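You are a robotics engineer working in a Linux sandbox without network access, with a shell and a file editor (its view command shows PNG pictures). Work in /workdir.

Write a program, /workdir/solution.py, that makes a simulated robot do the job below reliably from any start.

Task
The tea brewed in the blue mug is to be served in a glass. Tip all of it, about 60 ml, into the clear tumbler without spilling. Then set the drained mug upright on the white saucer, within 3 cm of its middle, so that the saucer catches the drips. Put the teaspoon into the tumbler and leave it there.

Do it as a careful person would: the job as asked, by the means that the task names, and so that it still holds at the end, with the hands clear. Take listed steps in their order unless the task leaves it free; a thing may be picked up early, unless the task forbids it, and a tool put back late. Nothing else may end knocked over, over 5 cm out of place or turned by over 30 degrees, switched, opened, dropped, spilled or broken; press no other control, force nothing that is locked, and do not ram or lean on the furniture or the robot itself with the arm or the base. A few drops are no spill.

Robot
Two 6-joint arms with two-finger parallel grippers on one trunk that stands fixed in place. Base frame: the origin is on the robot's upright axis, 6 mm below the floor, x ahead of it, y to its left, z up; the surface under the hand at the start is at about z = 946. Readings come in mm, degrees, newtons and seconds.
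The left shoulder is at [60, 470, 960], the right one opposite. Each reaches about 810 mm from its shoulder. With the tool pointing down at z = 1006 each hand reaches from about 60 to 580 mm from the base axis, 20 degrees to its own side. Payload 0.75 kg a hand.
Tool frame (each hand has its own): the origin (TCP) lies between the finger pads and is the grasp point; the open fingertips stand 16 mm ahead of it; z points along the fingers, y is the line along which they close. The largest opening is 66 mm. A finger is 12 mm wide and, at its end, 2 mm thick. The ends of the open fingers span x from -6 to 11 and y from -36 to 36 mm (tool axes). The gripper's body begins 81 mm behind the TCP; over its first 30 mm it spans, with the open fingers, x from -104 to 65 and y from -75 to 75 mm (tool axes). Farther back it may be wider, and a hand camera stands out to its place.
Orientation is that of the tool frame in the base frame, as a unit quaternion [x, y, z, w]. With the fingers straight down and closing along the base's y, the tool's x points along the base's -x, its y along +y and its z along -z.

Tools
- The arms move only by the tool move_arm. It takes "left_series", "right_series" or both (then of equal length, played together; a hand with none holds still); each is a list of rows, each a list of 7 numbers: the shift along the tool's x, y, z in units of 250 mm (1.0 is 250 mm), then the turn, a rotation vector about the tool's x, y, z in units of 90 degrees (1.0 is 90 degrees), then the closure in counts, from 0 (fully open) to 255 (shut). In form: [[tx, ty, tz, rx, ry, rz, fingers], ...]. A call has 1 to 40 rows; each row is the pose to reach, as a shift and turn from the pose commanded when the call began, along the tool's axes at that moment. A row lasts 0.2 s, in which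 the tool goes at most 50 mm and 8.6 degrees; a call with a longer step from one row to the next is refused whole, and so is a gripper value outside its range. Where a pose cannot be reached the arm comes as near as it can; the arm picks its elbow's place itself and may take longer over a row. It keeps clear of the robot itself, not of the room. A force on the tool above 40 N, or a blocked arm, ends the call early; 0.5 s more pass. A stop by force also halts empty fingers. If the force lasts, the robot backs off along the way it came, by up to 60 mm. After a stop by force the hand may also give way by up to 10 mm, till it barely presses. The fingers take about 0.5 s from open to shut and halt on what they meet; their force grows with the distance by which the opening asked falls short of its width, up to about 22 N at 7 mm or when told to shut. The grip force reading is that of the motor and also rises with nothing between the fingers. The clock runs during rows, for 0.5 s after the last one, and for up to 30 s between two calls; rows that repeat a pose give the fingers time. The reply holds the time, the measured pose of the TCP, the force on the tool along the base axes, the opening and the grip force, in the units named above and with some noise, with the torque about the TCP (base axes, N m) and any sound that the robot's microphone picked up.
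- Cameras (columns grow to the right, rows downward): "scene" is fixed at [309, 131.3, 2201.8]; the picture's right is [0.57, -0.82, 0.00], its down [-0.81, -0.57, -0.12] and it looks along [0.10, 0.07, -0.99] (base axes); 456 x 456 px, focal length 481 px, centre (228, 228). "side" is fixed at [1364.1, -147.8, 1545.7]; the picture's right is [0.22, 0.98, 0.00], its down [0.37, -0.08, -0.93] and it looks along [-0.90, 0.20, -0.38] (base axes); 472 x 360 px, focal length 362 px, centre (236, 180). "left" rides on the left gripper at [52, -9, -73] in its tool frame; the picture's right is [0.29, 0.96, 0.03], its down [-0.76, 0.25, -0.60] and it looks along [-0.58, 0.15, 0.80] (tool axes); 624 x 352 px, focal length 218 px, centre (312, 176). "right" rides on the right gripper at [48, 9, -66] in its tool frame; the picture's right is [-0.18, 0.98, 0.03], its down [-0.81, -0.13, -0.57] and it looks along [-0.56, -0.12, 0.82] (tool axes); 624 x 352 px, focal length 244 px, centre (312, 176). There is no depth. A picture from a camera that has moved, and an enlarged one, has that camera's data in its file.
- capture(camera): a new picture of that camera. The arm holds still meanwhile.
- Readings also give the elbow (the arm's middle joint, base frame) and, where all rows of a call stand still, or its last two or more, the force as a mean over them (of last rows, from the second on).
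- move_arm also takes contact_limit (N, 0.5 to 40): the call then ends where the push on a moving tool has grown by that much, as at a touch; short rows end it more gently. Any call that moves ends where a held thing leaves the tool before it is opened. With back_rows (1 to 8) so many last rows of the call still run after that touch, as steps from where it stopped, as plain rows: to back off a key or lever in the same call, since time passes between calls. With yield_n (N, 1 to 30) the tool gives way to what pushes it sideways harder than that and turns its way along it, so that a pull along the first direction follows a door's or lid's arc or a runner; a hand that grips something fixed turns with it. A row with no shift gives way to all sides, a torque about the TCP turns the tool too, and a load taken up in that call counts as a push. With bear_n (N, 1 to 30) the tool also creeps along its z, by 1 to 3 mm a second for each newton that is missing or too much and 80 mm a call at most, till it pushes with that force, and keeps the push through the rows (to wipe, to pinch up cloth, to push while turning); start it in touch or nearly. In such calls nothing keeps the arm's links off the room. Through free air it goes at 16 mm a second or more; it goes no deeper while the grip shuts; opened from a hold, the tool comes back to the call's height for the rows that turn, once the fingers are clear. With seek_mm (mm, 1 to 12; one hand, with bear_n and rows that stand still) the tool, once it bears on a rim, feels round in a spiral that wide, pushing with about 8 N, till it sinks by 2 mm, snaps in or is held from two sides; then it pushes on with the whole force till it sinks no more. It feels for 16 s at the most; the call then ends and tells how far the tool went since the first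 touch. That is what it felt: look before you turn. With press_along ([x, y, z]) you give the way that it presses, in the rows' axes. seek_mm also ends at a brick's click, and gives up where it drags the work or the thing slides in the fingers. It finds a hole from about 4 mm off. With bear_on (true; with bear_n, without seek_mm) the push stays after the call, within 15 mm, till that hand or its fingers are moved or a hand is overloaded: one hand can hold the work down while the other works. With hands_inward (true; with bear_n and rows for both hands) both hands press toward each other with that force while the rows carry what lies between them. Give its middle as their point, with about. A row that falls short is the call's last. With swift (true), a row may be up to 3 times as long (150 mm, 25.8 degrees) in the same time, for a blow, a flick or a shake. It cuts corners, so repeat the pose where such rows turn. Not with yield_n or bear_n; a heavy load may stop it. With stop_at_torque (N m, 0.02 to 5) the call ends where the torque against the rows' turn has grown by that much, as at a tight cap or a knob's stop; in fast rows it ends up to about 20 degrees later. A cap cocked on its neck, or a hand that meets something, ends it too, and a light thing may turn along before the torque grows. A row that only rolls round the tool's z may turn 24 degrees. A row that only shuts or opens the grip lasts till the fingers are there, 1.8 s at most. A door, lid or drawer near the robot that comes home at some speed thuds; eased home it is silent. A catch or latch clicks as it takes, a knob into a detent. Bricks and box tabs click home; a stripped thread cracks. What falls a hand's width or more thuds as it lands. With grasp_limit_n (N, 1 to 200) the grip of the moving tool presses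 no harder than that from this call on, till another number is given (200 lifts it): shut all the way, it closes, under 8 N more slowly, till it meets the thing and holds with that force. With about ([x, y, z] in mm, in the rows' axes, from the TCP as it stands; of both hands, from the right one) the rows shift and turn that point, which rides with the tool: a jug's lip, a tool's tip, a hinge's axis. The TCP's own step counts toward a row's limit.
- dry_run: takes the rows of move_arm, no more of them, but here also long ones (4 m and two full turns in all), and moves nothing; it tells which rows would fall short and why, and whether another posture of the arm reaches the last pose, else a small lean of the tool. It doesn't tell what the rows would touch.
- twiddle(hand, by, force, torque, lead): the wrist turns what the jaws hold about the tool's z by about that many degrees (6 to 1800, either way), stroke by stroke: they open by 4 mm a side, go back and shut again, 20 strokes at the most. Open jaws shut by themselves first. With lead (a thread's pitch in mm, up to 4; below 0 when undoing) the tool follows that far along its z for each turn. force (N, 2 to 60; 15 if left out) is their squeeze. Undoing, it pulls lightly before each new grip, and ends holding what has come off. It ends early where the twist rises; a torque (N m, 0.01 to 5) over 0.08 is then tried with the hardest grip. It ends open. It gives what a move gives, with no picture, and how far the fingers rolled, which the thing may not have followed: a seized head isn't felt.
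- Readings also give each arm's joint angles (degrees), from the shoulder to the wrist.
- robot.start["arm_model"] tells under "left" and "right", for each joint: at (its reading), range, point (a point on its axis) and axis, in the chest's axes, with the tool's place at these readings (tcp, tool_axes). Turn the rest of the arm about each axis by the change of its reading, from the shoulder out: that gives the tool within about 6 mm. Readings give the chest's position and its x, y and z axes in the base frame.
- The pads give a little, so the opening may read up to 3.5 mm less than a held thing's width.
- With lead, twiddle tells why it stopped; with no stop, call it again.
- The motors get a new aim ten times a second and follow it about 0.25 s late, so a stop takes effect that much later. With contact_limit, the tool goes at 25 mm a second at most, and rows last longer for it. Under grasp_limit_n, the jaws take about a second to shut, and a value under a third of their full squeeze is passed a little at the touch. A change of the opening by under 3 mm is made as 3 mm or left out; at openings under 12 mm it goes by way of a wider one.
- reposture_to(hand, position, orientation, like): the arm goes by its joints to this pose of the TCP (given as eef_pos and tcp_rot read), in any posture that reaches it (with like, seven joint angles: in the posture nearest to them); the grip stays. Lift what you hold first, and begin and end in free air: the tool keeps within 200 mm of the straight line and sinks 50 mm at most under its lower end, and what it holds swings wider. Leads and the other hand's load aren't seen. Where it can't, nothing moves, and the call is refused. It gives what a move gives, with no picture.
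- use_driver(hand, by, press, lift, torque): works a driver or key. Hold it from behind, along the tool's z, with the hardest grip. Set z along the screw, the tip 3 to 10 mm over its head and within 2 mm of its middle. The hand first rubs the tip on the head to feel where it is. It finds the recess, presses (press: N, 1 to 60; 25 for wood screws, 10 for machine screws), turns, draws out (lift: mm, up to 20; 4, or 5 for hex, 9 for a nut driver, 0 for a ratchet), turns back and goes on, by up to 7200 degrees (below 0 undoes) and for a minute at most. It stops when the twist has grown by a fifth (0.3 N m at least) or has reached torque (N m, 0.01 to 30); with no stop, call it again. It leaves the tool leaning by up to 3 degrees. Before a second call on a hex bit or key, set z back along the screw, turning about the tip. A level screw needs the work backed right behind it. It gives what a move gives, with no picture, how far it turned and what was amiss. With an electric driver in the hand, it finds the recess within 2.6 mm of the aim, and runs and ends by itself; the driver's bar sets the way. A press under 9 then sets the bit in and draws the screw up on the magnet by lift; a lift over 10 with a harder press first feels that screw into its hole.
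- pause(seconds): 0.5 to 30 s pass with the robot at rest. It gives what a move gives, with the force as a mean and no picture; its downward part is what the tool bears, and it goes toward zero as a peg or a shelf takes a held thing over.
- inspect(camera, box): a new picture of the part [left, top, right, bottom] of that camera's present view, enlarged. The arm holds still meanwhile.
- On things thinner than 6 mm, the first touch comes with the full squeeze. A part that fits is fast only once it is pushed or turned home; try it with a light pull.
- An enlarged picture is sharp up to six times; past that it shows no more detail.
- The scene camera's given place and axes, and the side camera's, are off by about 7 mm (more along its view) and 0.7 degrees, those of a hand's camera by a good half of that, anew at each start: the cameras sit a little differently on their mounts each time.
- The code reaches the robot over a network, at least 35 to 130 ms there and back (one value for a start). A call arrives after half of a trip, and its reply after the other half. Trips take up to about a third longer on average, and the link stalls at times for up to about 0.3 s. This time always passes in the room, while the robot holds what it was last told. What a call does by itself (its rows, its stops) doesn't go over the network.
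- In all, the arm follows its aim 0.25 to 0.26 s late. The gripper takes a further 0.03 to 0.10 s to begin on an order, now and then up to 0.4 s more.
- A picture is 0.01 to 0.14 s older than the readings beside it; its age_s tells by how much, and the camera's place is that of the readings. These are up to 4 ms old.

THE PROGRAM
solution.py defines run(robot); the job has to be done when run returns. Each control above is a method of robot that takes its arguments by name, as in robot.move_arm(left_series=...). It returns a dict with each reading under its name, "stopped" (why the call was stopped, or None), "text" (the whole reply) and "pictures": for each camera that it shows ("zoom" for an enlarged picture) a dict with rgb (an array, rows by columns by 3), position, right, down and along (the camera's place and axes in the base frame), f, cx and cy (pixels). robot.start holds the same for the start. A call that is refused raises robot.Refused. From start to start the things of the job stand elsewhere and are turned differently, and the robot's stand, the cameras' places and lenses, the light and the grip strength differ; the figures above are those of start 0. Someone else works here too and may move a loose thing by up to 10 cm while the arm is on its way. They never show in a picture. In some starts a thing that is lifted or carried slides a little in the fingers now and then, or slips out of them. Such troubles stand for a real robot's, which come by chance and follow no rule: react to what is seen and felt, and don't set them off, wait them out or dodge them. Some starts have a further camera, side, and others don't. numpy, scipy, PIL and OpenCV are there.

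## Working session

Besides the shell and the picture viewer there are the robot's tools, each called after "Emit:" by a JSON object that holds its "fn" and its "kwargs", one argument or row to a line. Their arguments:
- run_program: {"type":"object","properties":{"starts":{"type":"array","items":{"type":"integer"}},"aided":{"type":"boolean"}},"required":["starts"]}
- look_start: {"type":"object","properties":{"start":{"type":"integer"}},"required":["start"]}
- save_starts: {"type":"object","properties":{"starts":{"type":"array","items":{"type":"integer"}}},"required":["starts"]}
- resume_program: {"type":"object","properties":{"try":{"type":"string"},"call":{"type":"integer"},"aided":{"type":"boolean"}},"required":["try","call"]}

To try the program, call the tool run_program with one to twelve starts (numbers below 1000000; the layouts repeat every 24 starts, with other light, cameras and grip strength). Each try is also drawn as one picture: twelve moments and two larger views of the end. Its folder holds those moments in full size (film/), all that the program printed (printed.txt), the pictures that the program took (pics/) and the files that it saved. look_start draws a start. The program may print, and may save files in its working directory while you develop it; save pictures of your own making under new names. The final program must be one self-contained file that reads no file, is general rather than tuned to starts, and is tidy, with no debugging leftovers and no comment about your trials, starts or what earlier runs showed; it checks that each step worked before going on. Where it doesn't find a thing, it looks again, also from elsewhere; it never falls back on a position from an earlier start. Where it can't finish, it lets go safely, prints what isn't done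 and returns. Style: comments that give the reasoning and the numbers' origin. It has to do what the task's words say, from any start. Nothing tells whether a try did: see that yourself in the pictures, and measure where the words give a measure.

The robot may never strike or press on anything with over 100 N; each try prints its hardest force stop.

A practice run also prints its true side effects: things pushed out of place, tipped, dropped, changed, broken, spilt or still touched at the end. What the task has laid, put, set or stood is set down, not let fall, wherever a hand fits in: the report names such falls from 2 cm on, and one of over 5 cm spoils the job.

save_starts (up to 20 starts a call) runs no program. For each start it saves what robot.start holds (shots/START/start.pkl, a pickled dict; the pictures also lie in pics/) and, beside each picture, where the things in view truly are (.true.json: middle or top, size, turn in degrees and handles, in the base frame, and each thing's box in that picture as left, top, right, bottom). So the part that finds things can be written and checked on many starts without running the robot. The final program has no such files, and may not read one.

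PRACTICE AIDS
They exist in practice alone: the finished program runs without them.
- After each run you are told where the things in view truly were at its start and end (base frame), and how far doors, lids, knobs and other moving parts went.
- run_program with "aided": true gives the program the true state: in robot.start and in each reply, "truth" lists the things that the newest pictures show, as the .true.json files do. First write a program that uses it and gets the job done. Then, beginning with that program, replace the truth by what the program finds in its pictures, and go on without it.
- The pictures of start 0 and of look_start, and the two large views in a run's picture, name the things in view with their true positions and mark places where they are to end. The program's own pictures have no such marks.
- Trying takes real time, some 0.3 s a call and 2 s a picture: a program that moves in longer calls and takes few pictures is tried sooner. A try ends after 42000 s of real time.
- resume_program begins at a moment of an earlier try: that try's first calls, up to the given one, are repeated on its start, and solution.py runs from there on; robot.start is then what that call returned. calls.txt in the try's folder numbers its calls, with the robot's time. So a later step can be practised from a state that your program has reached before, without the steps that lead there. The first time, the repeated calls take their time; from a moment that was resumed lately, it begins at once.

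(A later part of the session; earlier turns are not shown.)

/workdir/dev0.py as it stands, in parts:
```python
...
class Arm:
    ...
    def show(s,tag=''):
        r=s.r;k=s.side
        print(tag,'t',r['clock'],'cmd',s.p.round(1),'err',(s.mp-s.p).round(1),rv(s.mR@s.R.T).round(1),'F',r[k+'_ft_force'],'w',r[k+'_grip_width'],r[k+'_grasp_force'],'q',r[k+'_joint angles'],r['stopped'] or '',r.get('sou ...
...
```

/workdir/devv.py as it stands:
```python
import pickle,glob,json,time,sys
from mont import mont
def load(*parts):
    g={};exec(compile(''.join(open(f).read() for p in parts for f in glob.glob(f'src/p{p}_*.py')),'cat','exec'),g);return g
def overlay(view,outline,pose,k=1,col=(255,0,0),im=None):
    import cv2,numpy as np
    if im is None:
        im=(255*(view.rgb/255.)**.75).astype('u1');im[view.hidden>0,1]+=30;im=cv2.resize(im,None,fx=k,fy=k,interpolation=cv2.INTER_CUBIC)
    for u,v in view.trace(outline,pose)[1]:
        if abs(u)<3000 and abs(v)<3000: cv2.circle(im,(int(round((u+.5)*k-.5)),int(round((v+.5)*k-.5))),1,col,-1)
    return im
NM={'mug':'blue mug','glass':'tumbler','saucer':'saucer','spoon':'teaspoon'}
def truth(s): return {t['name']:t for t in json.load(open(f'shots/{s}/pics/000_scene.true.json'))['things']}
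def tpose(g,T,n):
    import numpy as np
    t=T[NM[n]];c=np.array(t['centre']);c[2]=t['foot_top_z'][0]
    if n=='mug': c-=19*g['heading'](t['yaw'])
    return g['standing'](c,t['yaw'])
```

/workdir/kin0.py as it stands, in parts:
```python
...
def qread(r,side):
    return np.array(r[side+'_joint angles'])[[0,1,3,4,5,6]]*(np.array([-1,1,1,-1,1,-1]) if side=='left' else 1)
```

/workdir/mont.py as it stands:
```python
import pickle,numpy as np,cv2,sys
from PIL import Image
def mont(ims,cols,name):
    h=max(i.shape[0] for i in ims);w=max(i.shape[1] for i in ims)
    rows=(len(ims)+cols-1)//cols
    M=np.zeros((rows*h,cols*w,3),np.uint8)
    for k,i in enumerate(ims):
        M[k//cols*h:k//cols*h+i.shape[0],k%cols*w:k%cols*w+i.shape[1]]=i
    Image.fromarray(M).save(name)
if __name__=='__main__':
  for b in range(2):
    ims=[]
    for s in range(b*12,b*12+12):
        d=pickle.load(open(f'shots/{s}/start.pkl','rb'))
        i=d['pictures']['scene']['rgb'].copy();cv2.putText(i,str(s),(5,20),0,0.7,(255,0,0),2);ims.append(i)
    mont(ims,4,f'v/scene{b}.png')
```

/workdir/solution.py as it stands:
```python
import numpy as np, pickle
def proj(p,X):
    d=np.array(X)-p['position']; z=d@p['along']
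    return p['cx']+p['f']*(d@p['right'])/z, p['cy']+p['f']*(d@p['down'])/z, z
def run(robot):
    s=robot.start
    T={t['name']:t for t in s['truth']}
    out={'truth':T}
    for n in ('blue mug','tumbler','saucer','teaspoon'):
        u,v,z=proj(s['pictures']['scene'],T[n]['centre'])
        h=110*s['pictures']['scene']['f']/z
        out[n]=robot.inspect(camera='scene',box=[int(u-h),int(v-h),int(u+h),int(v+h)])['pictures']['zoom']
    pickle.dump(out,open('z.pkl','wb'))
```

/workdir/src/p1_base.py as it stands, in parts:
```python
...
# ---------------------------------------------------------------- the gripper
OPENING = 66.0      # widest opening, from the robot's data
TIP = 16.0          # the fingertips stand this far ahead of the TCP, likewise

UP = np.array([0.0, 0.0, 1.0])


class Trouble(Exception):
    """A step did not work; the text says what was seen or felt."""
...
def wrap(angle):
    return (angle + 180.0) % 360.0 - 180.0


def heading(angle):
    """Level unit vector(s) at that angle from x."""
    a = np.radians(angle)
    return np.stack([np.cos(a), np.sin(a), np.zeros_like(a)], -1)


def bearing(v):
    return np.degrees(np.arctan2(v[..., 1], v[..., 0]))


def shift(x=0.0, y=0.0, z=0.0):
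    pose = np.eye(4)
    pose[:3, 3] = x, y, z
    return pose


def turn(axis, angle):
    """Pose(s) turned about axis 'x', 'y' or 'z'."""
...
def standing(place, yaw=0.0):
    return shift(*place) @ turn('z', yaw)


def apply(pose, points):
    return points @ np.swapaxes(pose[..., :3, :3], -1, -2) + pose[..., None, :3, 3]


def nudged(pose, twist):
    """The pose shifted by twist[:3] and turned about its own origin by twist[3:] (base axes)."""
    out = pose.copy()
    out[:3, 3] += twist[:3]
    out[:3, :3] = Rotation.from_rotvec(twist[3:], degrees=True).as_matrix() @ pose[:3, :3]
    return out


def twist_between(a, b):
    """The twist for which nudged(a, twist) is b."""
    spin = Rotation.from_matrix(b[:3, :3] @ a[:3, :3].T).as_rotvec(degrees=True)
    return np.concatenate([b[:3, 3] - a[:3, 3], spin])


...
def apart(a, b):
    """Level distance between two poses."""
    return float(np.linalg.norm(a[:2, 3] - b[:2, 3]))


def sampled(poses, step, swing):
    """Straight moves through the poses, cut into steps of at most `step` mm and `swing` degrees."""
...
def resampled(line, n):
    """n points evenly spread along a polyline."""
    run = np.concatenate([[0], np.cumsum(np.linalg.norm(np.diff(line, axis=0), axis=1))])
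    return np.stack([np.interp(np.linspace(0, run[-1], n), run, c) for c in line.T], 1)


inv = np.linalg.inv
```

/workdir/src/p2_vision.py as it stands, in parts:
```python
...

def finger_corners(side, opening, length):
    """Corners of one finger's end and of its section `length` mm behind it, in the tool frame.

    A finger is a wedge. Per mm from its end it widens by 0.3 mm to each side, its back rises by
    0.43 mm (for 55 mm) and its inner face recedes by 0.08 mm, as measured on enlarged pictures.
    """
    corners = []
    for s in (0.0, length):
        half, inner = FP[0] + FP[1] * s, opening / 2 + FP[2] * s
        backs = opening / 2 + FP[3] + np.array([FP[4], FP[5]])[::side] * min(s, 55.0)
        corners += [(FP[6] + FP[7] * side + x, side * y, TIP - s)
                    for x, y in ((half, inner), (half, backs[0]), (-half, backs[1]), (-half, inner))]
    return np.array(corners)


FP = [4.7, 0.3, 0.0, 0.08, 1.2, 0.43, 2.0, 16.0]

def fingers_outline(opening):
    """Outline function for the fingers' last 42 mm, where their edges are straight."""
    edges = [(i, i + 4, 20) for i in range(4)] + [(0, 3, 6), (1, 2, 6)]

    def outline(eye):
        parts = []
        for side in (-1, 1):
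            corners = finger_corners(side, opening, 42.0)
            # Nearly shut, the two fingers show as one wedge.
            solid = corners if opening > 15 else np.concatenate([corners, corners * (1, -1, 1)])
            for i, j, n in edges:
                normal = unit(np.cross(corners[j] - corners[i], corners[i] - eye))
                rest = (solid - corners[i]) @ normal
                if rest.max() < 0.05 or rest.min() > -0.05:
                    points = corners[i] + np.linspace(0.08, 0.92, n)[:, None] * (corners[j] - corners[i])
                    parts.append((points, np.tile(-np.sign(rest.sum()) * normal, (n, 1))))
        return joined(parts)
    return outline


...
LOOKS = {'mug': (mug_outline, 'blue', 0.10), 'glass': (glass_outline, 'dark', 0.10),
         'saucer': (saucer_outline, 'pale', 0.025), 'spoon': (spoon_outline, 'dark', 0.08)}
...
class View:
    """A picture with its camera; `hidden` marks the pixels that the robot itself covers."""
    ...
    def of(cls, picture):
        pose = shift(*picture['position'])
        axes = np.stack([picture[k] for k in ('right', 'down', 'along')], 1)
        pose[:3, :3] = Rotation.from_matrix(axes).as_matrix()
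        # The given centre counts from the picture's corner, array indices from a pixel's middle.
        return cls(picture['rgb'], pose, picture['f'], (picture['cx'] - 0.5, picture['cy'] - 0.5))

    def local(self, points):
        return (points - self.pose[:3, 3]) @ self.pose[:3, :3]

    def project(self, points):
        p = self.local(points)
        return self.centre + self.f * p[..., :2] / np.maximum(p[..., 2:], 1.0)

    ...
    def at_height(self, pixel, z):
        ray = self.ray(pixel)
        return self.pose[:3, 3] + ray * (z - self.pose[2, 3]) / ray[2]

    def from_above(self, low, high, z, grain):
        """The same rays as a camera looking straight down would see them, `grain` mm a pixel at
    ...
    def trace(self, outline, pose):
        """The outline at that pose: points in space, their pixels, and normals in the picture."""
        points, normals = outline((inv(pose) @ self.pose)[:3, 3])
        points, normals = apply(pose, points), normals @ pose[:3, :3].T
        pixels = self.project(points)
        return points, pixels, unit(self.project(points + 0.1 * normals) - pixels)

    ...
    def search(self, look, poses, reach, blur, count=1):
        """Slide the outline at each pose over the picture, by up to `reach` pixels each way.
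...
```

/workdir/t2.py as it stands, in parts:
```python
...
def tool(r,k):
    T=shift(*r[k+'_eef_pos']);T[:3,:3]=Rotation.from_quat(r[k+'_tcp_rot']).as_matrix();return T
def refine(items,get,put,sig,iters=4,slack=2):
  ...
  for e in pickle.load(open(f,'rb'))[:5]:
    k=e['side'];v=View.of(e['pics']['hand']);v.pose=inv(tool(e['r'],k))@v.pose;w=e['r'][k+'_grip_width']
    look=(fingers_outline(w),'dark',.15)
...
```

```bash
cd /workdir
python3 - <<'E'
s=open('src/p2_vision.py').read()
a=s.index("def finger_corners");b=s.index("def fingers_outline")
s=s[:a]+'''def finger_corners(side, opening, length):
    """Corners of one finger's end and of its section `length` mm behind it, in the tool frame.

    A finger is a wedge, 9.7 x 1.3 mm at its end. Per mm from there it widens by 0.26 mm to each
    side, its back rises by 0.3 mm and its inner face recedes by 0.05 mm, as the hand cameras show.
    """
    corners = []
    for s in (0.0, length):
        half, inner, outer = 4.85 + 0.26 * s, opening / 2 + 0.05 * s, opening / 2 + 1.3 + 0.3 * s
        corners += [(TIP[0] + x, side * y, TIP[2] - s)
                    for x, y in ((half, inner), (half, outer), (-half, outer), (-half, inner))]
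    return np.array(corners)


'''+s[b:].replace("last 42 mm","last 38 mm").replace("opening, 42.0","opening, 38.0")
open('src/p2_vision.py','w').write(s)
s=open('src/p1_base.py').read()
s=s.replace('''OPENING = 66.0      # widest opening, from the robot's data
TIP = 16.0          # the fingertips stand this far ahead of the TCP, likewise
''','''OPENING = 66.0                      # widest opening, from the robot's data
TIP = np.array([2.8, 0.0, 16.0])    # middle between the fingertips in the tool frame, likewise

# The world's heights are counted so that the table lies here, near its height in the base frame.
# How high the overhead camera and each arm really stand above it is measured in every run.
TABLE = 940.0
''')
open('src/p1_base.py','w').write(s)
E
cat > src/p3_arm.py <<'E'
# ---------------------------------------------------------------- the arms
# Link lengths, and the angle by which the upper arm is cranked, from the robot's arm model.
UPPER_ARM, FOREARM, HAND, CRANK = 305.9, 300.0, 200.0, 11.23
MOVING = [0, 1, 3, 4, 5, 6]     # the readings list seven joints, of which the third is fixed


def forward(q):
    """Poses of elbow, wrist and tool, counted from the shoulder."""
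    elbow = turn('z', q[0]) @ turn('y', q[1] + CRANK) @ shift(z=UPPER_ARM)
    wrist = elbow @ turn('y', q[2] - CRANK) @ shift(z=FOREARM)
    return elbow, wrist, wrist @ turn('z', q[3]) @ turn('y', q[4]) @ turn('z', q[5]) @ shift(z=HAND)


def inverse(tool, branch):
    """Joint angles for tool pose(s) counted from the shoulder, with the elbow up and the wrist bent
    to the side that branch (1 or -1) names. Out of reach, the elbow comes out straight."""
    wrist = tool[..., :3, 3] - HAND * tool[..., :3, 2]
    cosine = (np.sum(wrist ** 2, -1) - UPPER_ARM ** 2 - FOREARM ** 2) / (2 * UPPER_ARM * FOREARM)
    bend = np.arccos(np.clip(cosine, -1, 1))
    lean = (np.arctan2(np.hypot(wrist[..., 0], wrist[..., 1]), wrist[..., 2])
            - np.arctan2(FOREARM * np.sin(bend), UPPER_ARM + FOREARM * np.cos(bend)))
    m = turn('y', -np.degrees(lean + bend)) @ turn('z', -bearing(wrist)) @ tool
    q = np.stack([np.radians(bearing(wrist)), lean, bend,
                  np.arctan2(branch * m[..., 1, 2], branch * m[..., 0, 2]),
                  branch * np.arccos(np.clip(m[..., 2, 2], -1, 1)),
                  np.arctan2(branch * m[..., 2, 1], -branch * m[..., 2, 0])], -1)
    return np.degrees(q) + (0, -CRANK, CRANK, 0, 0, 0)


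def hand_balls(opening):
    """Balls (x, y, z, radius) in the tool frame that cover fingers, rails, camera, motor and bracket."""
    balls = [(TIP[0] + a * x, side * (opening / 2 + y), TIP[2] - s, r) for a in (-1, 1) for side in (-1, 1)
             for s, x, y, r in ((6, 3, 1, 3), (17, 5, 4, 5), (30, 7, 7, 7), (45, 10, 12, 9), (64, 15, 15, 12))]
    balls += [(x, y, -90, 17) for x in (-8, 8) for y in (-62, -40, -15, 15, 40, 62)]
    balls += [(54, y, -82, 14) for y in (-14, 0, 14)]
    balls += [(0, 0, z, 36) for z in (-125, -160, -200)]
    return np.array(balls + [(-45, 0, -125, 24), (-78, 0, -115, 32), (-78, 0, -140, 32)], float)


class Arm:
    """One arm, moved in world poses.

    Two errors stand between a command and the tool. The soft joints stop short of their aim; that
    shows in the readings and is made up for in `follow`. And the tool is not where the readings
    put it; that is estimated from pictures (`learn`), as an offset on each joint and a shift of
    the whole arm against the overhead camera's world.
    """

    # Waist, shoulder and elbow stay this many degrees behind their aim, whichever way they move.
    FRICTION = np.array([0.15, 1.15, 0.55])

    def __init__(self, robot, side):
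        self.robot, self.side = robot, side
        model = robot.start['arm_model'][side]
        self.shoulder = np.add(robot.start['chest position'], model['point'][1])
        # The left arm counts its three rolling joints the other way round.
        self.signs = np.where([1, 0, 0, 1, 0, 1], np.sign(model['axis'][0][2]), 1)
        self.error = np.zeros(9)
        # The robot's data give 2 to 6 degrees at the hand, and some 15 mm for the overhead camera.
        self.doubt = np.diag(np.array([0.8, 0.8, 0.8, 2.5, 2.5, 2.5, 12, 12, 8]) ** 2)
        self.opening = OPENING
        self.loaded = 0.0               # share of the mug's weight that hangs on the hand
        self.sense = np.zeros(3)        # the way in which each big joint moved last
        self.droop = np.zeros(3)        # what the sag formula misses in each big joint
        self.trim = np.zeros(3)         # where the wrist's play puts the TCP
        self.read(robot.start)
        self.command = self.reading
        self.goal = self.rest = self.pose
        self.resting = True
        self.mount = self.find_mount(robot.start['pictures'][side])

    def read(self, reply):
        self.reading = shift(*reply[self.side + '_eef_pos'])
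        self.reading[:3, :3] = Rotation.from_quat(reply[self.side + '_tcp_rot']).as_matrix()
        self.branch = 1 if reply[self.side + '_joint angles'][5] >= 0 else -1
        self.q = inverse(shift(*-self.shoulder) @ self.reading, self.branch)
        self.width = reply[self.side + '_grip_width']

    def links(self, error):
        return shift(*(self.shoulder + error[6:])) @ np.array(forward(self.q + error[:6]))

    @property
    def pose(self):
        """Where the tool is believed to be."""
        return self.links(self.error)[2]

    def joints(self, poses, branch):
        """The joint readings that put the tool at these world poses."""
        return inverse(shift(*-(self.shoulder + self.error[6:])) @ poses, branch) - self.error[:6]

    def balls(self):
        """Balls that cover the whole arm as it stands."""
        elbow, wrist, tool = self.links(self.error)
        hand = hand_balls(self.width)
        limbs = resampled(np.array([self.shoulder, elbow[:3, 3], wrist[:3, 3]]), 24)
        return np.vstack([np.c_[apply(tool, hand[:, :3]), hand[:, 3]], np.c_[limbs, np.full(24, 38.0)]])

    # ------------------------------------------------------------ seeing
    def find_mount(self, picture):
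        """The camera sits some 4 mm off its stated place; the open fingers in its picture tell where."""
        view = View.of(picture)
        view.pose = inv(self.reading) @ view.pose
        look = (fingers_outline(self.width), 'dark', 0.15)
        guess = view.search(look, [shift(*(d * view.pose[:3, 2])) for d in range(-15, 16, 3)], 40, 2)[0][1]
        fit = view.fit(look, guess, [5, 5, 5, 0.01, 0.01, 0.01], 3)
        return inv(fit.pose) @ view.pose if fit.support > 0.5 else view.pose

    def view(self):
        view = View.of(self.robot.capture(camera=self.side)['pictures'][self.side])
        view.pose = self.mount
        for side in (-1, 1):
            # Behind the wedge a finger bulges, most of all toward the camera.
            wedge = finger_corners(side, self.width, 46)
            root = [(x, side * (self.width / 2 + y), z) for x, z in ((29, -48), (29, -60), (-22, -60))
                    for y in (4, 25)]
            for part in (wedge, np.vstack([wedge[4:], root])):
                cv2.fillConvexPoly(view.hidden, cv2.convexHull(view.project(part).astype(np.int32)), 1)
        view.hidden = cv2.dilate(view.hidden, np.ones((9, 9), np.uint8))
        view.pose = self.pose @ self.mount
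        return view

    def learn(self, expect, fit, sigma):
        """Kalman update of the arm's errors. expect(tool pose) is the pose that the fit should have
        given, and sigma is the doubt in it that has nothing to do with the arm."""
        now = expect(self.pose)
        slope = np.stack([twist_between(now, expect(self.links(self.error + 0.01 * e)[2])) / 0.01
                          for e in np.eye(9)], 1)
        weight = fit.information @ inv(np.eye(6) + np.diag(np.square(sigma)) @ fit.information)
        self.doubt = inv(inv(self.doubt) + slope.T @ weight @ slope)
        self.error = self.error + self.doubt @ slope.T @ weight @ twist_between(now, fit.pose)

    # ------------------------------------------------------------ moving
    def aim(self, q):
        """The command that brings the readings to q. Shoulder and elbow sag in proportion to how far
        the hand is out from them, half as much again with the mug; the wrist sags by under a degree."""
        elbow, wrist, tool = forward(q)
        out, elbow_out = np.hypot(*tool[:2, 3]), UPPER_ARM * np.sin(np.radians(q[1] + CRANK))
        sag = np.array([0, out * (2.1 + 1.05 * self.loaded), (out - elbow_out) * (0.9 + 1.1 * self.loaded)]) / 1000
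        aimed = forward(q + np.append(self.sense * self.FRICTION - sag - self.droop, np.zeros(3)))[2]
        lift = (0.65 + 0.3 * self.loaded) * np.cross(tool[:3, 2], UP)
        aimed = nudged(aimed @ shift(z=-HAND), np.append(self.shoulder, lift))
        return aimed @ shift(z=HAND)

    def send(self, commands):
        closure = int(round(255 * (1 - self.opening / OPENING)))
        rows = [(twist_between(np.eye(4), inv(self.command) @ c) / np.repeat([250, 90], 3)).tolist() + [closure]
                for c in commands]
        reply = self.robot.move_arm(**{self.side + '_series': rows})
        self.read(reply)
        # After a stop the robot counts from the pose at which it stands.
        self.command = self.reading if reply['stopped'] else commands[-1]
        self.resting = False
        return reply['stopped']

    def follow(self, path, touching=False):
        """Play tool poses, one a row. Returns why the robot stopped, or None."""
        targets = self.joints(shift(*-self.trim) @ np.asarray(path), self.branch)
        commands, last = [self.command], self.q
        for q in targets:
            # A joint counts as moving the other way once it has gone 0.25 degrees back.
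            self.sense = np.clip(self.sense + (q - last)[:3] / 0.125, -1, 1)
            commands += list(sampled([commands[-1], self.aim(q)], 45, 8)[1:])
            last = q
        self.goal = path[-1]
        # A call takes 40 rows, and its turn has to stay short of half a revolution.
        commands = commands[1:]
        while commands:
            swings = [np.linalg.norm(twist_between(self.command, c)[3:]) for c in commands[:40]]
            n = next((k for k, swing in enumerate(swings) if swing > 160), len(swings))
            stopped = self.send(commands[:n])
            if stopped:
                self.goal = self.pose
                return stopped
            commands = commands[n:]
        if not touching:
            self.droop += 0.5 * np.clip((self.q - last)[:3], -0.8, 0.8) * (np.abs(self.sense) == 1)
            play = HAND * (self.reading[:3, 2] - forward(np.append(self.q[:3], last[3:]))[2][:3, 2])
            self.trim += 0.7 * (np.clip(play, -5, 5) - self.trim)
        return None

    def go(self, poses, speed=100.0, spin=25.0, touching=False):
        """Move straight through the poses at that many mm and degrees a second."""
        ahead = list(poses)
        # Friction alone can read as 40 N when the arm is stretched, so a first stop is followed by
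        # a slower try. A real obstacle stops that one too.
        for pace in (1.0, 0.5, 0.3):
            path = sampled([self.pose] + ahead, 0.2 * speed * pace, 0.2 * spin * pace)[1:]
            stopped = self.follow(path, touching)
            if not stopped:
                return
            if 'force' not in stopped:
                break
            here = self.pose
            ahead = list(path[np.argmin([np.linalg.norm(twist_between(here, p) * np.repeat([1, 3], 3))
                                         for p in path]):])
        raise Trouble(f'the {self.side} arm was stopped: {stopped}')

    def settle(self, pose, within, speed=50.0):
        """Go to a pose in free air, and again while the readings are more than `within` mm off."""
        for _ in range(3):
            self.go([pose], speed)
            if np.linalg.norm(twist_between(self.pose, pose)[:3]) < within:
                return

    def wait(self, seconds):
        self.read(self.robot.pause(seconds=seconds))

    def set_opening(self, opening):
        self.opening = opening
        self.send([self.command] * 3)

    def swing_to(self, pose, branch):
        """Go by the joints, high above the table: only so can the wrist change to its other side."""
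        q = self.joints(pose, branch)
        self.sense = np.sign(q - self.q)[:3]
        self.droop, self.trim = np.zeros(3), np.zeros(3)
        target = self.aim(q)
        reply = self.robot.reposture_to(hand=self.side, position=target[:3, 3].tolist(),
                                        orientation=Rotation.from_matrix(target[:3, :3]).as_quat().tolist(),
                                        like=np.insert(q * self.signs, 2, 0.0).tolist())
        self.read(reply)
        self.command = self.reading if reply['stopped'] else target
        self.goal, self.resting = self.pose, False
        if reply['stopped']:
            raise Trouble(f'the {self.side} arm was stopped: {reply["stopped"]}')


E
python3 - <<'E'
s=open('/workdir/src/p3_arm.py').read()
s=s.replace('''        self.q = inverse(shift(*-self.shoulder) @ self.reading, self.branch)
''','''        q = inverse(shift(*-self.shoulder) @ self.reading, self.branch)
        # The errors change with the posture, so the doubt grows with each joint's travel.
        travel = np.abs(wrap(q - self.q))
        self.doubt += np.diag(np.append(travel * np.repeat([0.004, 0.012], 3), [min(travel.sum(), 10) / 10] * 3))
        self.q = q
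''').replace('''        self.read(robot.start)
''','''        self.q = np.array(model['at'])[MOVING] * self.signs
        self.read(robot.start)
''')
open('/workdir/src/p3_arm.py','w').write(s)
E
cat > src/p4_table.py <<'E'
# ---------------------------------------------------------------- the table, seen from above
class Table:
    """Where the things stand, as the overhead camera shows them."""

    # The part of the table that is searched: a little more than both arms reach.
    LOW, HIGH, GRAIN = (150.0, -1100.0), (950.0, 1100.0), 2.5

    def __init__(self, robot, arms):
        self.robot, self.arms = robot, arms
        self.rise = 0.0         # correction of the camera's height
        self.places = {}
        self.whole = self.prepared(robot.start['pictures']['scene'])

    def prepared(self, picture, fingers_of=None):
        """The picture with the arms marked as hidden, but for the fingers of one of them."""
        view = View.of(picture)
        view.pose[2, 3] += self.rise
        for arm in self.arms:
            balls = arm.balls()
            balls = balls[balls[:, 3] > 12] if arm is fingers_of else balls
            radii = (balls[:, 3] + 3) * view.f / view.local(balls[:, :3])[:, 2]
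            for (u, v), radius in zip(view.project(balls[:, :3]), radii):
                cv2.circle(view.hidden, (int(u), int(v)), int(radius), 1, -1)
        return view

    def refresh(self):
        self.whole = self.prepared(self.robot.capture(camera='scene')['pictures']['scene'])

    def zoom(self, point, half, fingers_of=None):
        """A new, enlarged picture of `half` mm around a point."""
        size = np.array(self.whole.hidden.shape[::-1])
        side = int(min(2 * half * self.whole.f / self.whole.local(point)[2], size.min()))
        left, top = np.clip(self.whole.project(point) - side / 2, 0, size - side).astype(int).tolist()
        reply = self.robot.inspect(camera='scene', box=[left, top, left + side, top + side])
        return self.prepared(reply['pictures']['zoom'], fingers_of)

    def candidates(self, name, count=4):
        """The likeliest places of a thing in the whole picture, best first."""
        height = {'mug': 60.0, 'glass': GLASS_H, 'saucer': SAUCER_H, 'spoon': 8.0}[name]
        view = self.whole.from_above(self.LOW, self.HIGH, TABLE + height, self.GRAIN)
        if name == 'mug':
            # Nothing else on the table is as blue: 0.3 above its surroundings in the blue shade.
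            shade = view.shade('blue')
            bright = -view.shade('dark') > np.median(-view.shade('dark')[view.hidden == 0])
            blue = np.clip(shade - np.median(shade[bright & (view.hidden == 0)]) - 0.3, 0, 0.5) ** 2
            mass = cv2.GaussianBlur(blue * (view.hidden == 0), (0, 0), 25 / self.GRAIN)
            found = []
            for _ in range(count):
                pixel = cv2.minMaxLoc(mass)[3]
                found.append(standing(view.at_height(np.array(pixel), TABLE + height) - height * UP))
                cv2.circle(mass, pixel, int(90 / self.GRAIN), -1.0, -1)
            return found
        middle = np.append(np.add(self.LOW, self.HIGH) / 2, TABLE)
        poses = [standing(middle, yaw) for yaw in (range(0, 360, 5) if name == 'spoon' else [0])]
        outline, kind, step = LOOKS[name]

        def bold(eye):
            # Rim and spoon handle are about a pixel wide here, and blur spreads their edges.
            points, normals = outline(eye)
            return points + (0.0 if name == 'saucer' else 0.7 * self.GRAIN) * normals, normals

        reach = np.array(view.hidden.shape[::-1]) // 2
        return [pose for _, pose in view.search((bold, kind, step / 2), poses, reach, 1.0, count)]

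    def examine(self, name, guess, reach, yaws=(0,), lift=0.0):
        """Look closely for a thing that stands `lift` mm above the table, within `reach` mm of a guess."""
        look = LOOKS[name]
        middle = self.whole.trace(look[0], guess)[0].mean(0)
        view = self.zoom(middle, 85 + reach)
        scale = view.f / view.local(middle)[2]
        start = view.search(look, [guess @ turn('z', yaw) for yaw in yaws], reach * scale, 2.0)[0][1]
        start[:3, 3] = view.at_height(view.project(start[:3, 3]), TABLE + lift)
        # A free height takes up a size that is a few percent off, and tells the camera's own height.
        fit = view.fit(look, start, [10, 10, 25, 0.01, 0.01, 10 if name in ('mug', 'spoon') else 0.01])
        seen = view.trace(look[0], fit.pose)[0].mean(0)
        fit.above = fit.pose[2, 3] - TABLE - lift
        fit.pose[:3, 3] += view.at_height(view.project(seen), seen[2] - fit.above) - seen
        fit.view = view
        return fit

    @staticmethod
    def convincing(name, fit, in_view):
        # The polished spoon mirrors the table along part of its edge.
        return fit.in_view >= in_view and fit.support >= (0.5 if name == 'spoon' else 0.6) and abs(fit.above) < 70

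    def find(self, name):
        """Search the last whole picture for a thing and note its place. Returns the fit, or None."""
        yaws = {'mug': range(0, 360, 10), 'spoon': (-4, -2, 0, 2, 4, 176, 178, 180, 182, 184)}.get(name, (0,))
        for guess in self.candidates(name):
            fit = self.examine(name, guess, 60 if name == 'mug' else 30, yaws)
            if self.convincing(name, fit, 0.6):
                self.places[name] = fit.pose
                return fit
        return None

    def level(self, fits):
        """The rims' sizes in the picture tell how high the camera is above the table."""
        rise = -np.median([fit.above for name, fit in fits.items() if name != 'spoon'])
        for name, fit in fits.items():
            seen = fit.view.trace(LOOKS[name][0], fit.pose)[0].mean(0)
            sight = seen - self.whole.pose[:3, 3]
            self.places[name] = shift(*(-rise * sight[:2] / sight[2])) @ fit.pose
        self.rise += rise
        self.whole.pose[2, 3] += rise

    def room(self):
        """A function that tells how far bare table reaches around a point. Bare table has no edges
        and is about as bright as beside the glass, which floor and robot are not."""
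        view = self.whole.from_above(self.LOW, self.HIGH, TABLE, self.GRAIN)
        shade = cv2.GaussianBlur(np.log(view.rgb.astype(np.float32) + 12), (0, 0), 1.0)
        edges = np.abs(shade - cv2.GaussianBlur(shade, (0, 0), 2.5)).max(2) > 0.06
        size = np.array(edges.shape[::-1]) - 1

        def pixel(points):
            return tuple(np.clip(view.project(points), 0, size).astype(int).T[::-1])

        around = self.places['glass'][:3, 3] + 90 * heading(np.arange(0, 360, 10.0))
        dim = shade[..., 1] < np.median(shade[..., 1][pixel(around)]) - 0.4
        bare = ~edges & ~dim & (view.hidden == 0)
        bare[[0, -1]] = bare[:, [0, -1]] = False
        distance = cv2.distanceTransform(bare.astype(np.uint8), cv2.DIST_L2, 3) * self.GRAIN
        return lambda points: distance[pixel(points)]


E
cat > t4.py <<'E'
from devv import *
G=load(1,2,3,4);globals().update(G)
class R:
    def __init__(s,n): s.start=pickle.load(open(f'shots/{n}/start.pkl','rb'))
bad=0;t0=time.time();ims=[]
for n in range(int(sys.argv[1]),int(sys.argv[2])):
    r=R(n);arms=[Arm(r,k) for k in('left','right')];T=Table(r,arms);tr=truth(n);s=''
    for k in NM:
        P=tpose(G,tr,k);c=T.candidates(k);d=[apart(p,P) for p in c];i=int(np.argmin(d));T.places[k]=P
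        dy=wrap(bearing(c[i][:3,0])-bearing(P[:3,0])) if k=='spoon' else 0
        if i or d[i]>(60 if k=='mug' else 35) or abs(dy)>6: s+=f' {k} rank{i} {d[i]:.0f} {dy:.0f}'
    if s: print(n,s)
    if len(ims)<6:
        x,y=np.meshgrid(np.arange(950,150,-4.),np.arange(1100,-1100,-4.),indexing='ij')
        m=T.room()(np.stack([x,y,0*x+TABLE],-1).reshape(-1,3)).reshape(x.shape);ims.append(np.dstack([(m*3).clip(0,255).astype('u1')]*3))
print(time.time()-t0);mont(ims,3,'v/a.png')
E
python3 t4.py 0 40
```

```text
2  mug rank2 25 0 spoon rank1 446 80
3  mug rank2 46 0
4  spoon rank3 3 -3
5  mug rank2 31 0 spoon rank3 26 -2
6  spoon rank0 189 77
7  spoon rank1 291 124
8  mug rank0 68 0 spoon rank3 198 89
9  mug rank3 38 0 spoon rank1 310 -46
11  spoon rank2 530 -52
12  spoon rank3 214 -176
13  mug rank2 45 0 spoon rank0 270 -150
14  mug rank3 42 0 spoon rank3 170 -164
16  mug rank3 17 0 spoon rank1 182 -13
17  spoon rank2 16 3
18  mug rank2 56 0 spoon rank1 345 68
19  spoon rank1 205 18
20  mug rank1 26 0 spoon rank3 162 115
21  spoon rank0 346 -112
22  mug rank1 34 0 spoon rank2 191 29
23  mug rank1 46 0
24  spoon rank0 401 8
25  mug rank2 39 0 spoon rank0 388 -139
26  mug rank0 71 0 spoon rank3 307 -85
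27  spoon rank0 456 -162
29  mug rank3 23 0
30  spoon rank1 194 -98
31  mug rank1 47 0 spoon rank1 21 4
33  mug rank2 38 0
34  mug rank2 40 0 spoon rank0 265 -31
36  mug rank0 62 0 spoon rank3 2 -1
38  mug rank0 77 0 spoon rank2 202 -164
39  spoon rank1 23 -1
61.40819978713989
```

View /workdir/v/a.png

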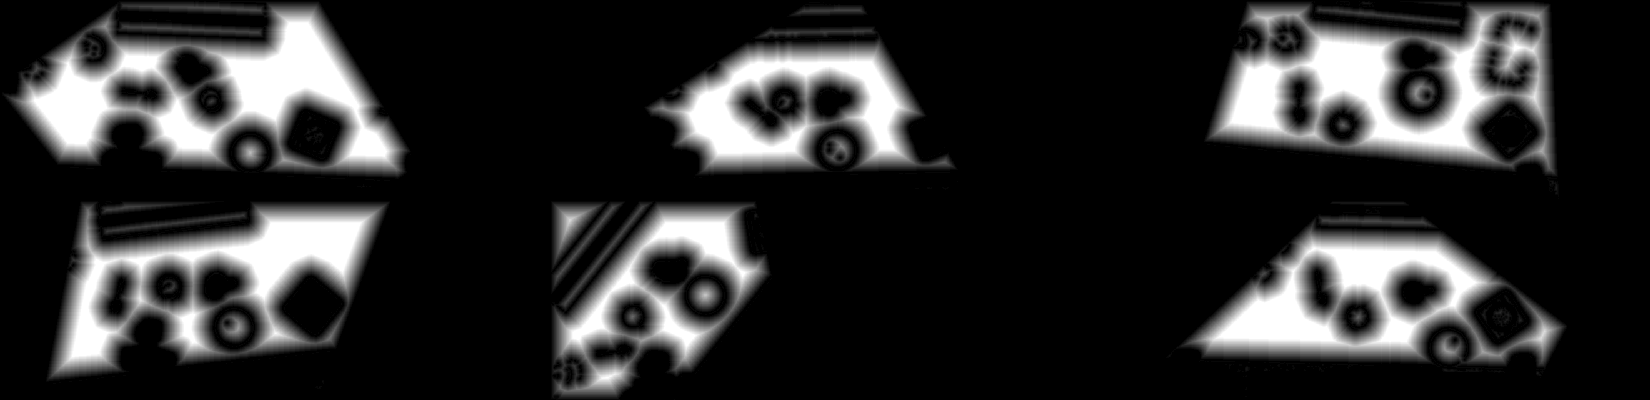

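```bash
cd /workdir && ls && cat src/p1_base.py
```

```text
arm1.py
dev0.py
devv.py
e1.py
e2.py
e3.py
e4.py
kin0.py
lib0.py
m1.py
m2.py
mont.py
pics
runs
shots
showlog.py
solution.py
src
start0
summ.py
t1.py
t2.py
t3.py
t4.py
v
"""Serve the tea: tip the blue mug into the tumbler, stand it on the saucer, put the spoon in the glass.

The overhead camera defines the world: each thing is found there by fitting its outline.
The arms' readings are several degrees off, so each arm keeps an estimate of its own errors,
which every look at a known thing improves. The mug is wider than the jaws and is taken as a
person would take it, with one finger through the handle. Moves are planned on a model of the
arm; where no single grip does a step, the thing is first set down in a better place.

Lengths are in mm and angles in degrees. A pose is a 4 x 4 matrix in the base frame.
"""
import itertools

import cv2
import numpy as np
from scipy.spatial.transform import Rotation

# ---------------------------------------------------------------- the things
# Measured on enlarged pictures. Each thing's frame has its origin on the table under its axis;
# x points to the mug's handle and to the spoon's bowl.
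MUG_R, MUG_FOOT_R, MUG_H = 40.0, 37.6, 95.0
# Middle line of the handle as (distance from the axis, height), and its half thickness and width.
HANDLE = np.array([(41, 75), (46, 80), (54, 82), (63.3, 77), (70, 67.6), (72.5, 57.6), (70, 44.8),
                   (62.3, 32), (53.3, 22), (42.2, 16.3)], float)
HANDLE_HALF = (4.1, 6.9)
GLASS_R, GLASS_H, GLASS_FLOOR = 39.8, 92.0, 12.0
SAUCER_R, SAUCER_H, SAUCER_FLOOR = 74.9, 19.0, 8.0
# The spoon from the handle's end to the bowl's tip: (x, half width, height of its edge).
SPOON = np.array([(-70, 0.5, 3), (-69, 2.6, 3), (-66, 4.1, 3), (-55, 4.2, 2.5), (-40, 3.9, 4.5),
                  (-20, 3.1, 7), (0, 2.3, 10), (16, 2.1, 13), (23, 3, 13.5), (26, 7.3, 12.5),
                  (31, 11.3, 12), (38, 13.6, 11.5), (46, 14.3, 11), (54, 13, 10.5), (61, 10.3, 10),
                  (66.5, 6.6, 9.5), (69.2, 3, 9), (70, 0.5, 9)], float)
SPOON_HALF = 70.0

# ---------------------------------------------------------------- the gripper
OPENING = 66.0                      # widest opening, from the robot's data
TIP = np.array([2.8, 0.0, 16.0])    # middle between the fingertips in the tool frame, likewise

# The world's heights are counted so that the table lies here, near its height in the base frame.
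# How high the overhead camera and each arm really stand above it is measured in every run.
TABLE = 940.0

UP = np.array([0.0, 0.0, 1.0])


class Trouble(Exception):
    """A step did not work; the text says what was seen or felt."""


# ---------------------------------------------------------------- geometry
def unit(v):
    return v / np.maximum(np.linalg.norm(v, axis=-1, keepdims=True), 1e-9)


def wrap(angle):
    return (angle + 180.0) % 360.0 - 180.0


def heading(angle):
    """Level unit vector(s) at that angle from x."""
    a = np.radians(angle)
    return np.stack([np.cos(a), np.sin(a), np.zeros_like(a)], -1)


def bearing(v):
    return np.degrees(np.arctan2(v[..., 1], v[..., 0]))


def shift(x=0.0, y=0.0, z=0.0):
    pose = np.eye(4)
    pose[:3, 3] = x, y, z
    return pose


def turn(axis, angle):
    """Pose(s) turned about axis 'x', 'y' or 'z'."""
    a = np.radians(angle)
    i, j = {'x': (1, 2), 'y': (2, 0), 'z': (0, 1)}[axis]
    pose = np.zeros(np.shape(a) + (4, 4)) + np.eye(4)
    pose[..., i, i] = pose[..., j, j] = np.cos(a)
    pose[..., j, i] = np.sin(a)
    pose[..., i, j] = -np.sin(a)
    return pose


def standing(place, yaw=0.0):
    return shift(*place) @ turn('z', yaw)


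def apply(pose, points):
    return points @ np.swapaxes(pose[..., :3, :3], -1, -2) + pose[..., None, :3, 3]


def nudged(pose, twist):
    """The pose shifted by twist[:3] and turned about its own origin by twist[3:] (base axes)."""
    out = pose.copy()
    out[:3, 3] += twist[:3]
    out[:3, :3] = Rotation.from_rotvec(twist[3:], degrees=True).as_matrix() @ pose[:3, :3]
    return out


def twist_between(a, b):
    """The twist for which nudged(a, twist) is b."""
    spin = Rotation.from_matrix(b[:3, :3] @ a[:3, :3].T).as_rotvec(degrees=True)
    return np.concatenate([b[:3, 3] - a[:3, 3], spin])


def tilt_of(pose):
    return np.degrees(np.arccos(np.clip(pose[..., 2, 2], -1, 1)))


def apart(a, b):
    """Level distance between two poses."""
    return float(np.linalg.norm(a[:2, 3] - b[:2, 3]))


def sampled(poses, step, swing):
    """Straight moves through the poses, cut into steps of at most `step` mm and `swing` degrees."""
    out = [poses[0][None]]
    for a, b in zip(poses, poses[1:]):
        twist = twist_between(a, b)
        n = int(max(np.linalg.norm(twist[:3]) / step, np.linalg.norm(twist[3:]) / swing)) + 1
        parts = np.arange(1, n + 1)[:, None] / n * twist
        leg = np.tile(a, (n, 1, 1))
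        leg[:, :3, 3] += parts[:, :3]
        leg[:, :3, :3] = Rotation.from_rotvec(parts[:, 3:], degrees=True).as_matrix() @ a[:3, :3]
        out.append(leg)
    return np.concatenate(out)


def resampled(line, n):
    """n points evenly spread along a polyline."""
    run = np.concatenate([[0], np.cumsum(np.linalg.norm(np.diff(line, axis=0), axis=1))])
    return np.stack([np.interp(np.linspace(0, run[-1], n), run, c) for c in line.T], 1)


inv = np.linalg.inv
```

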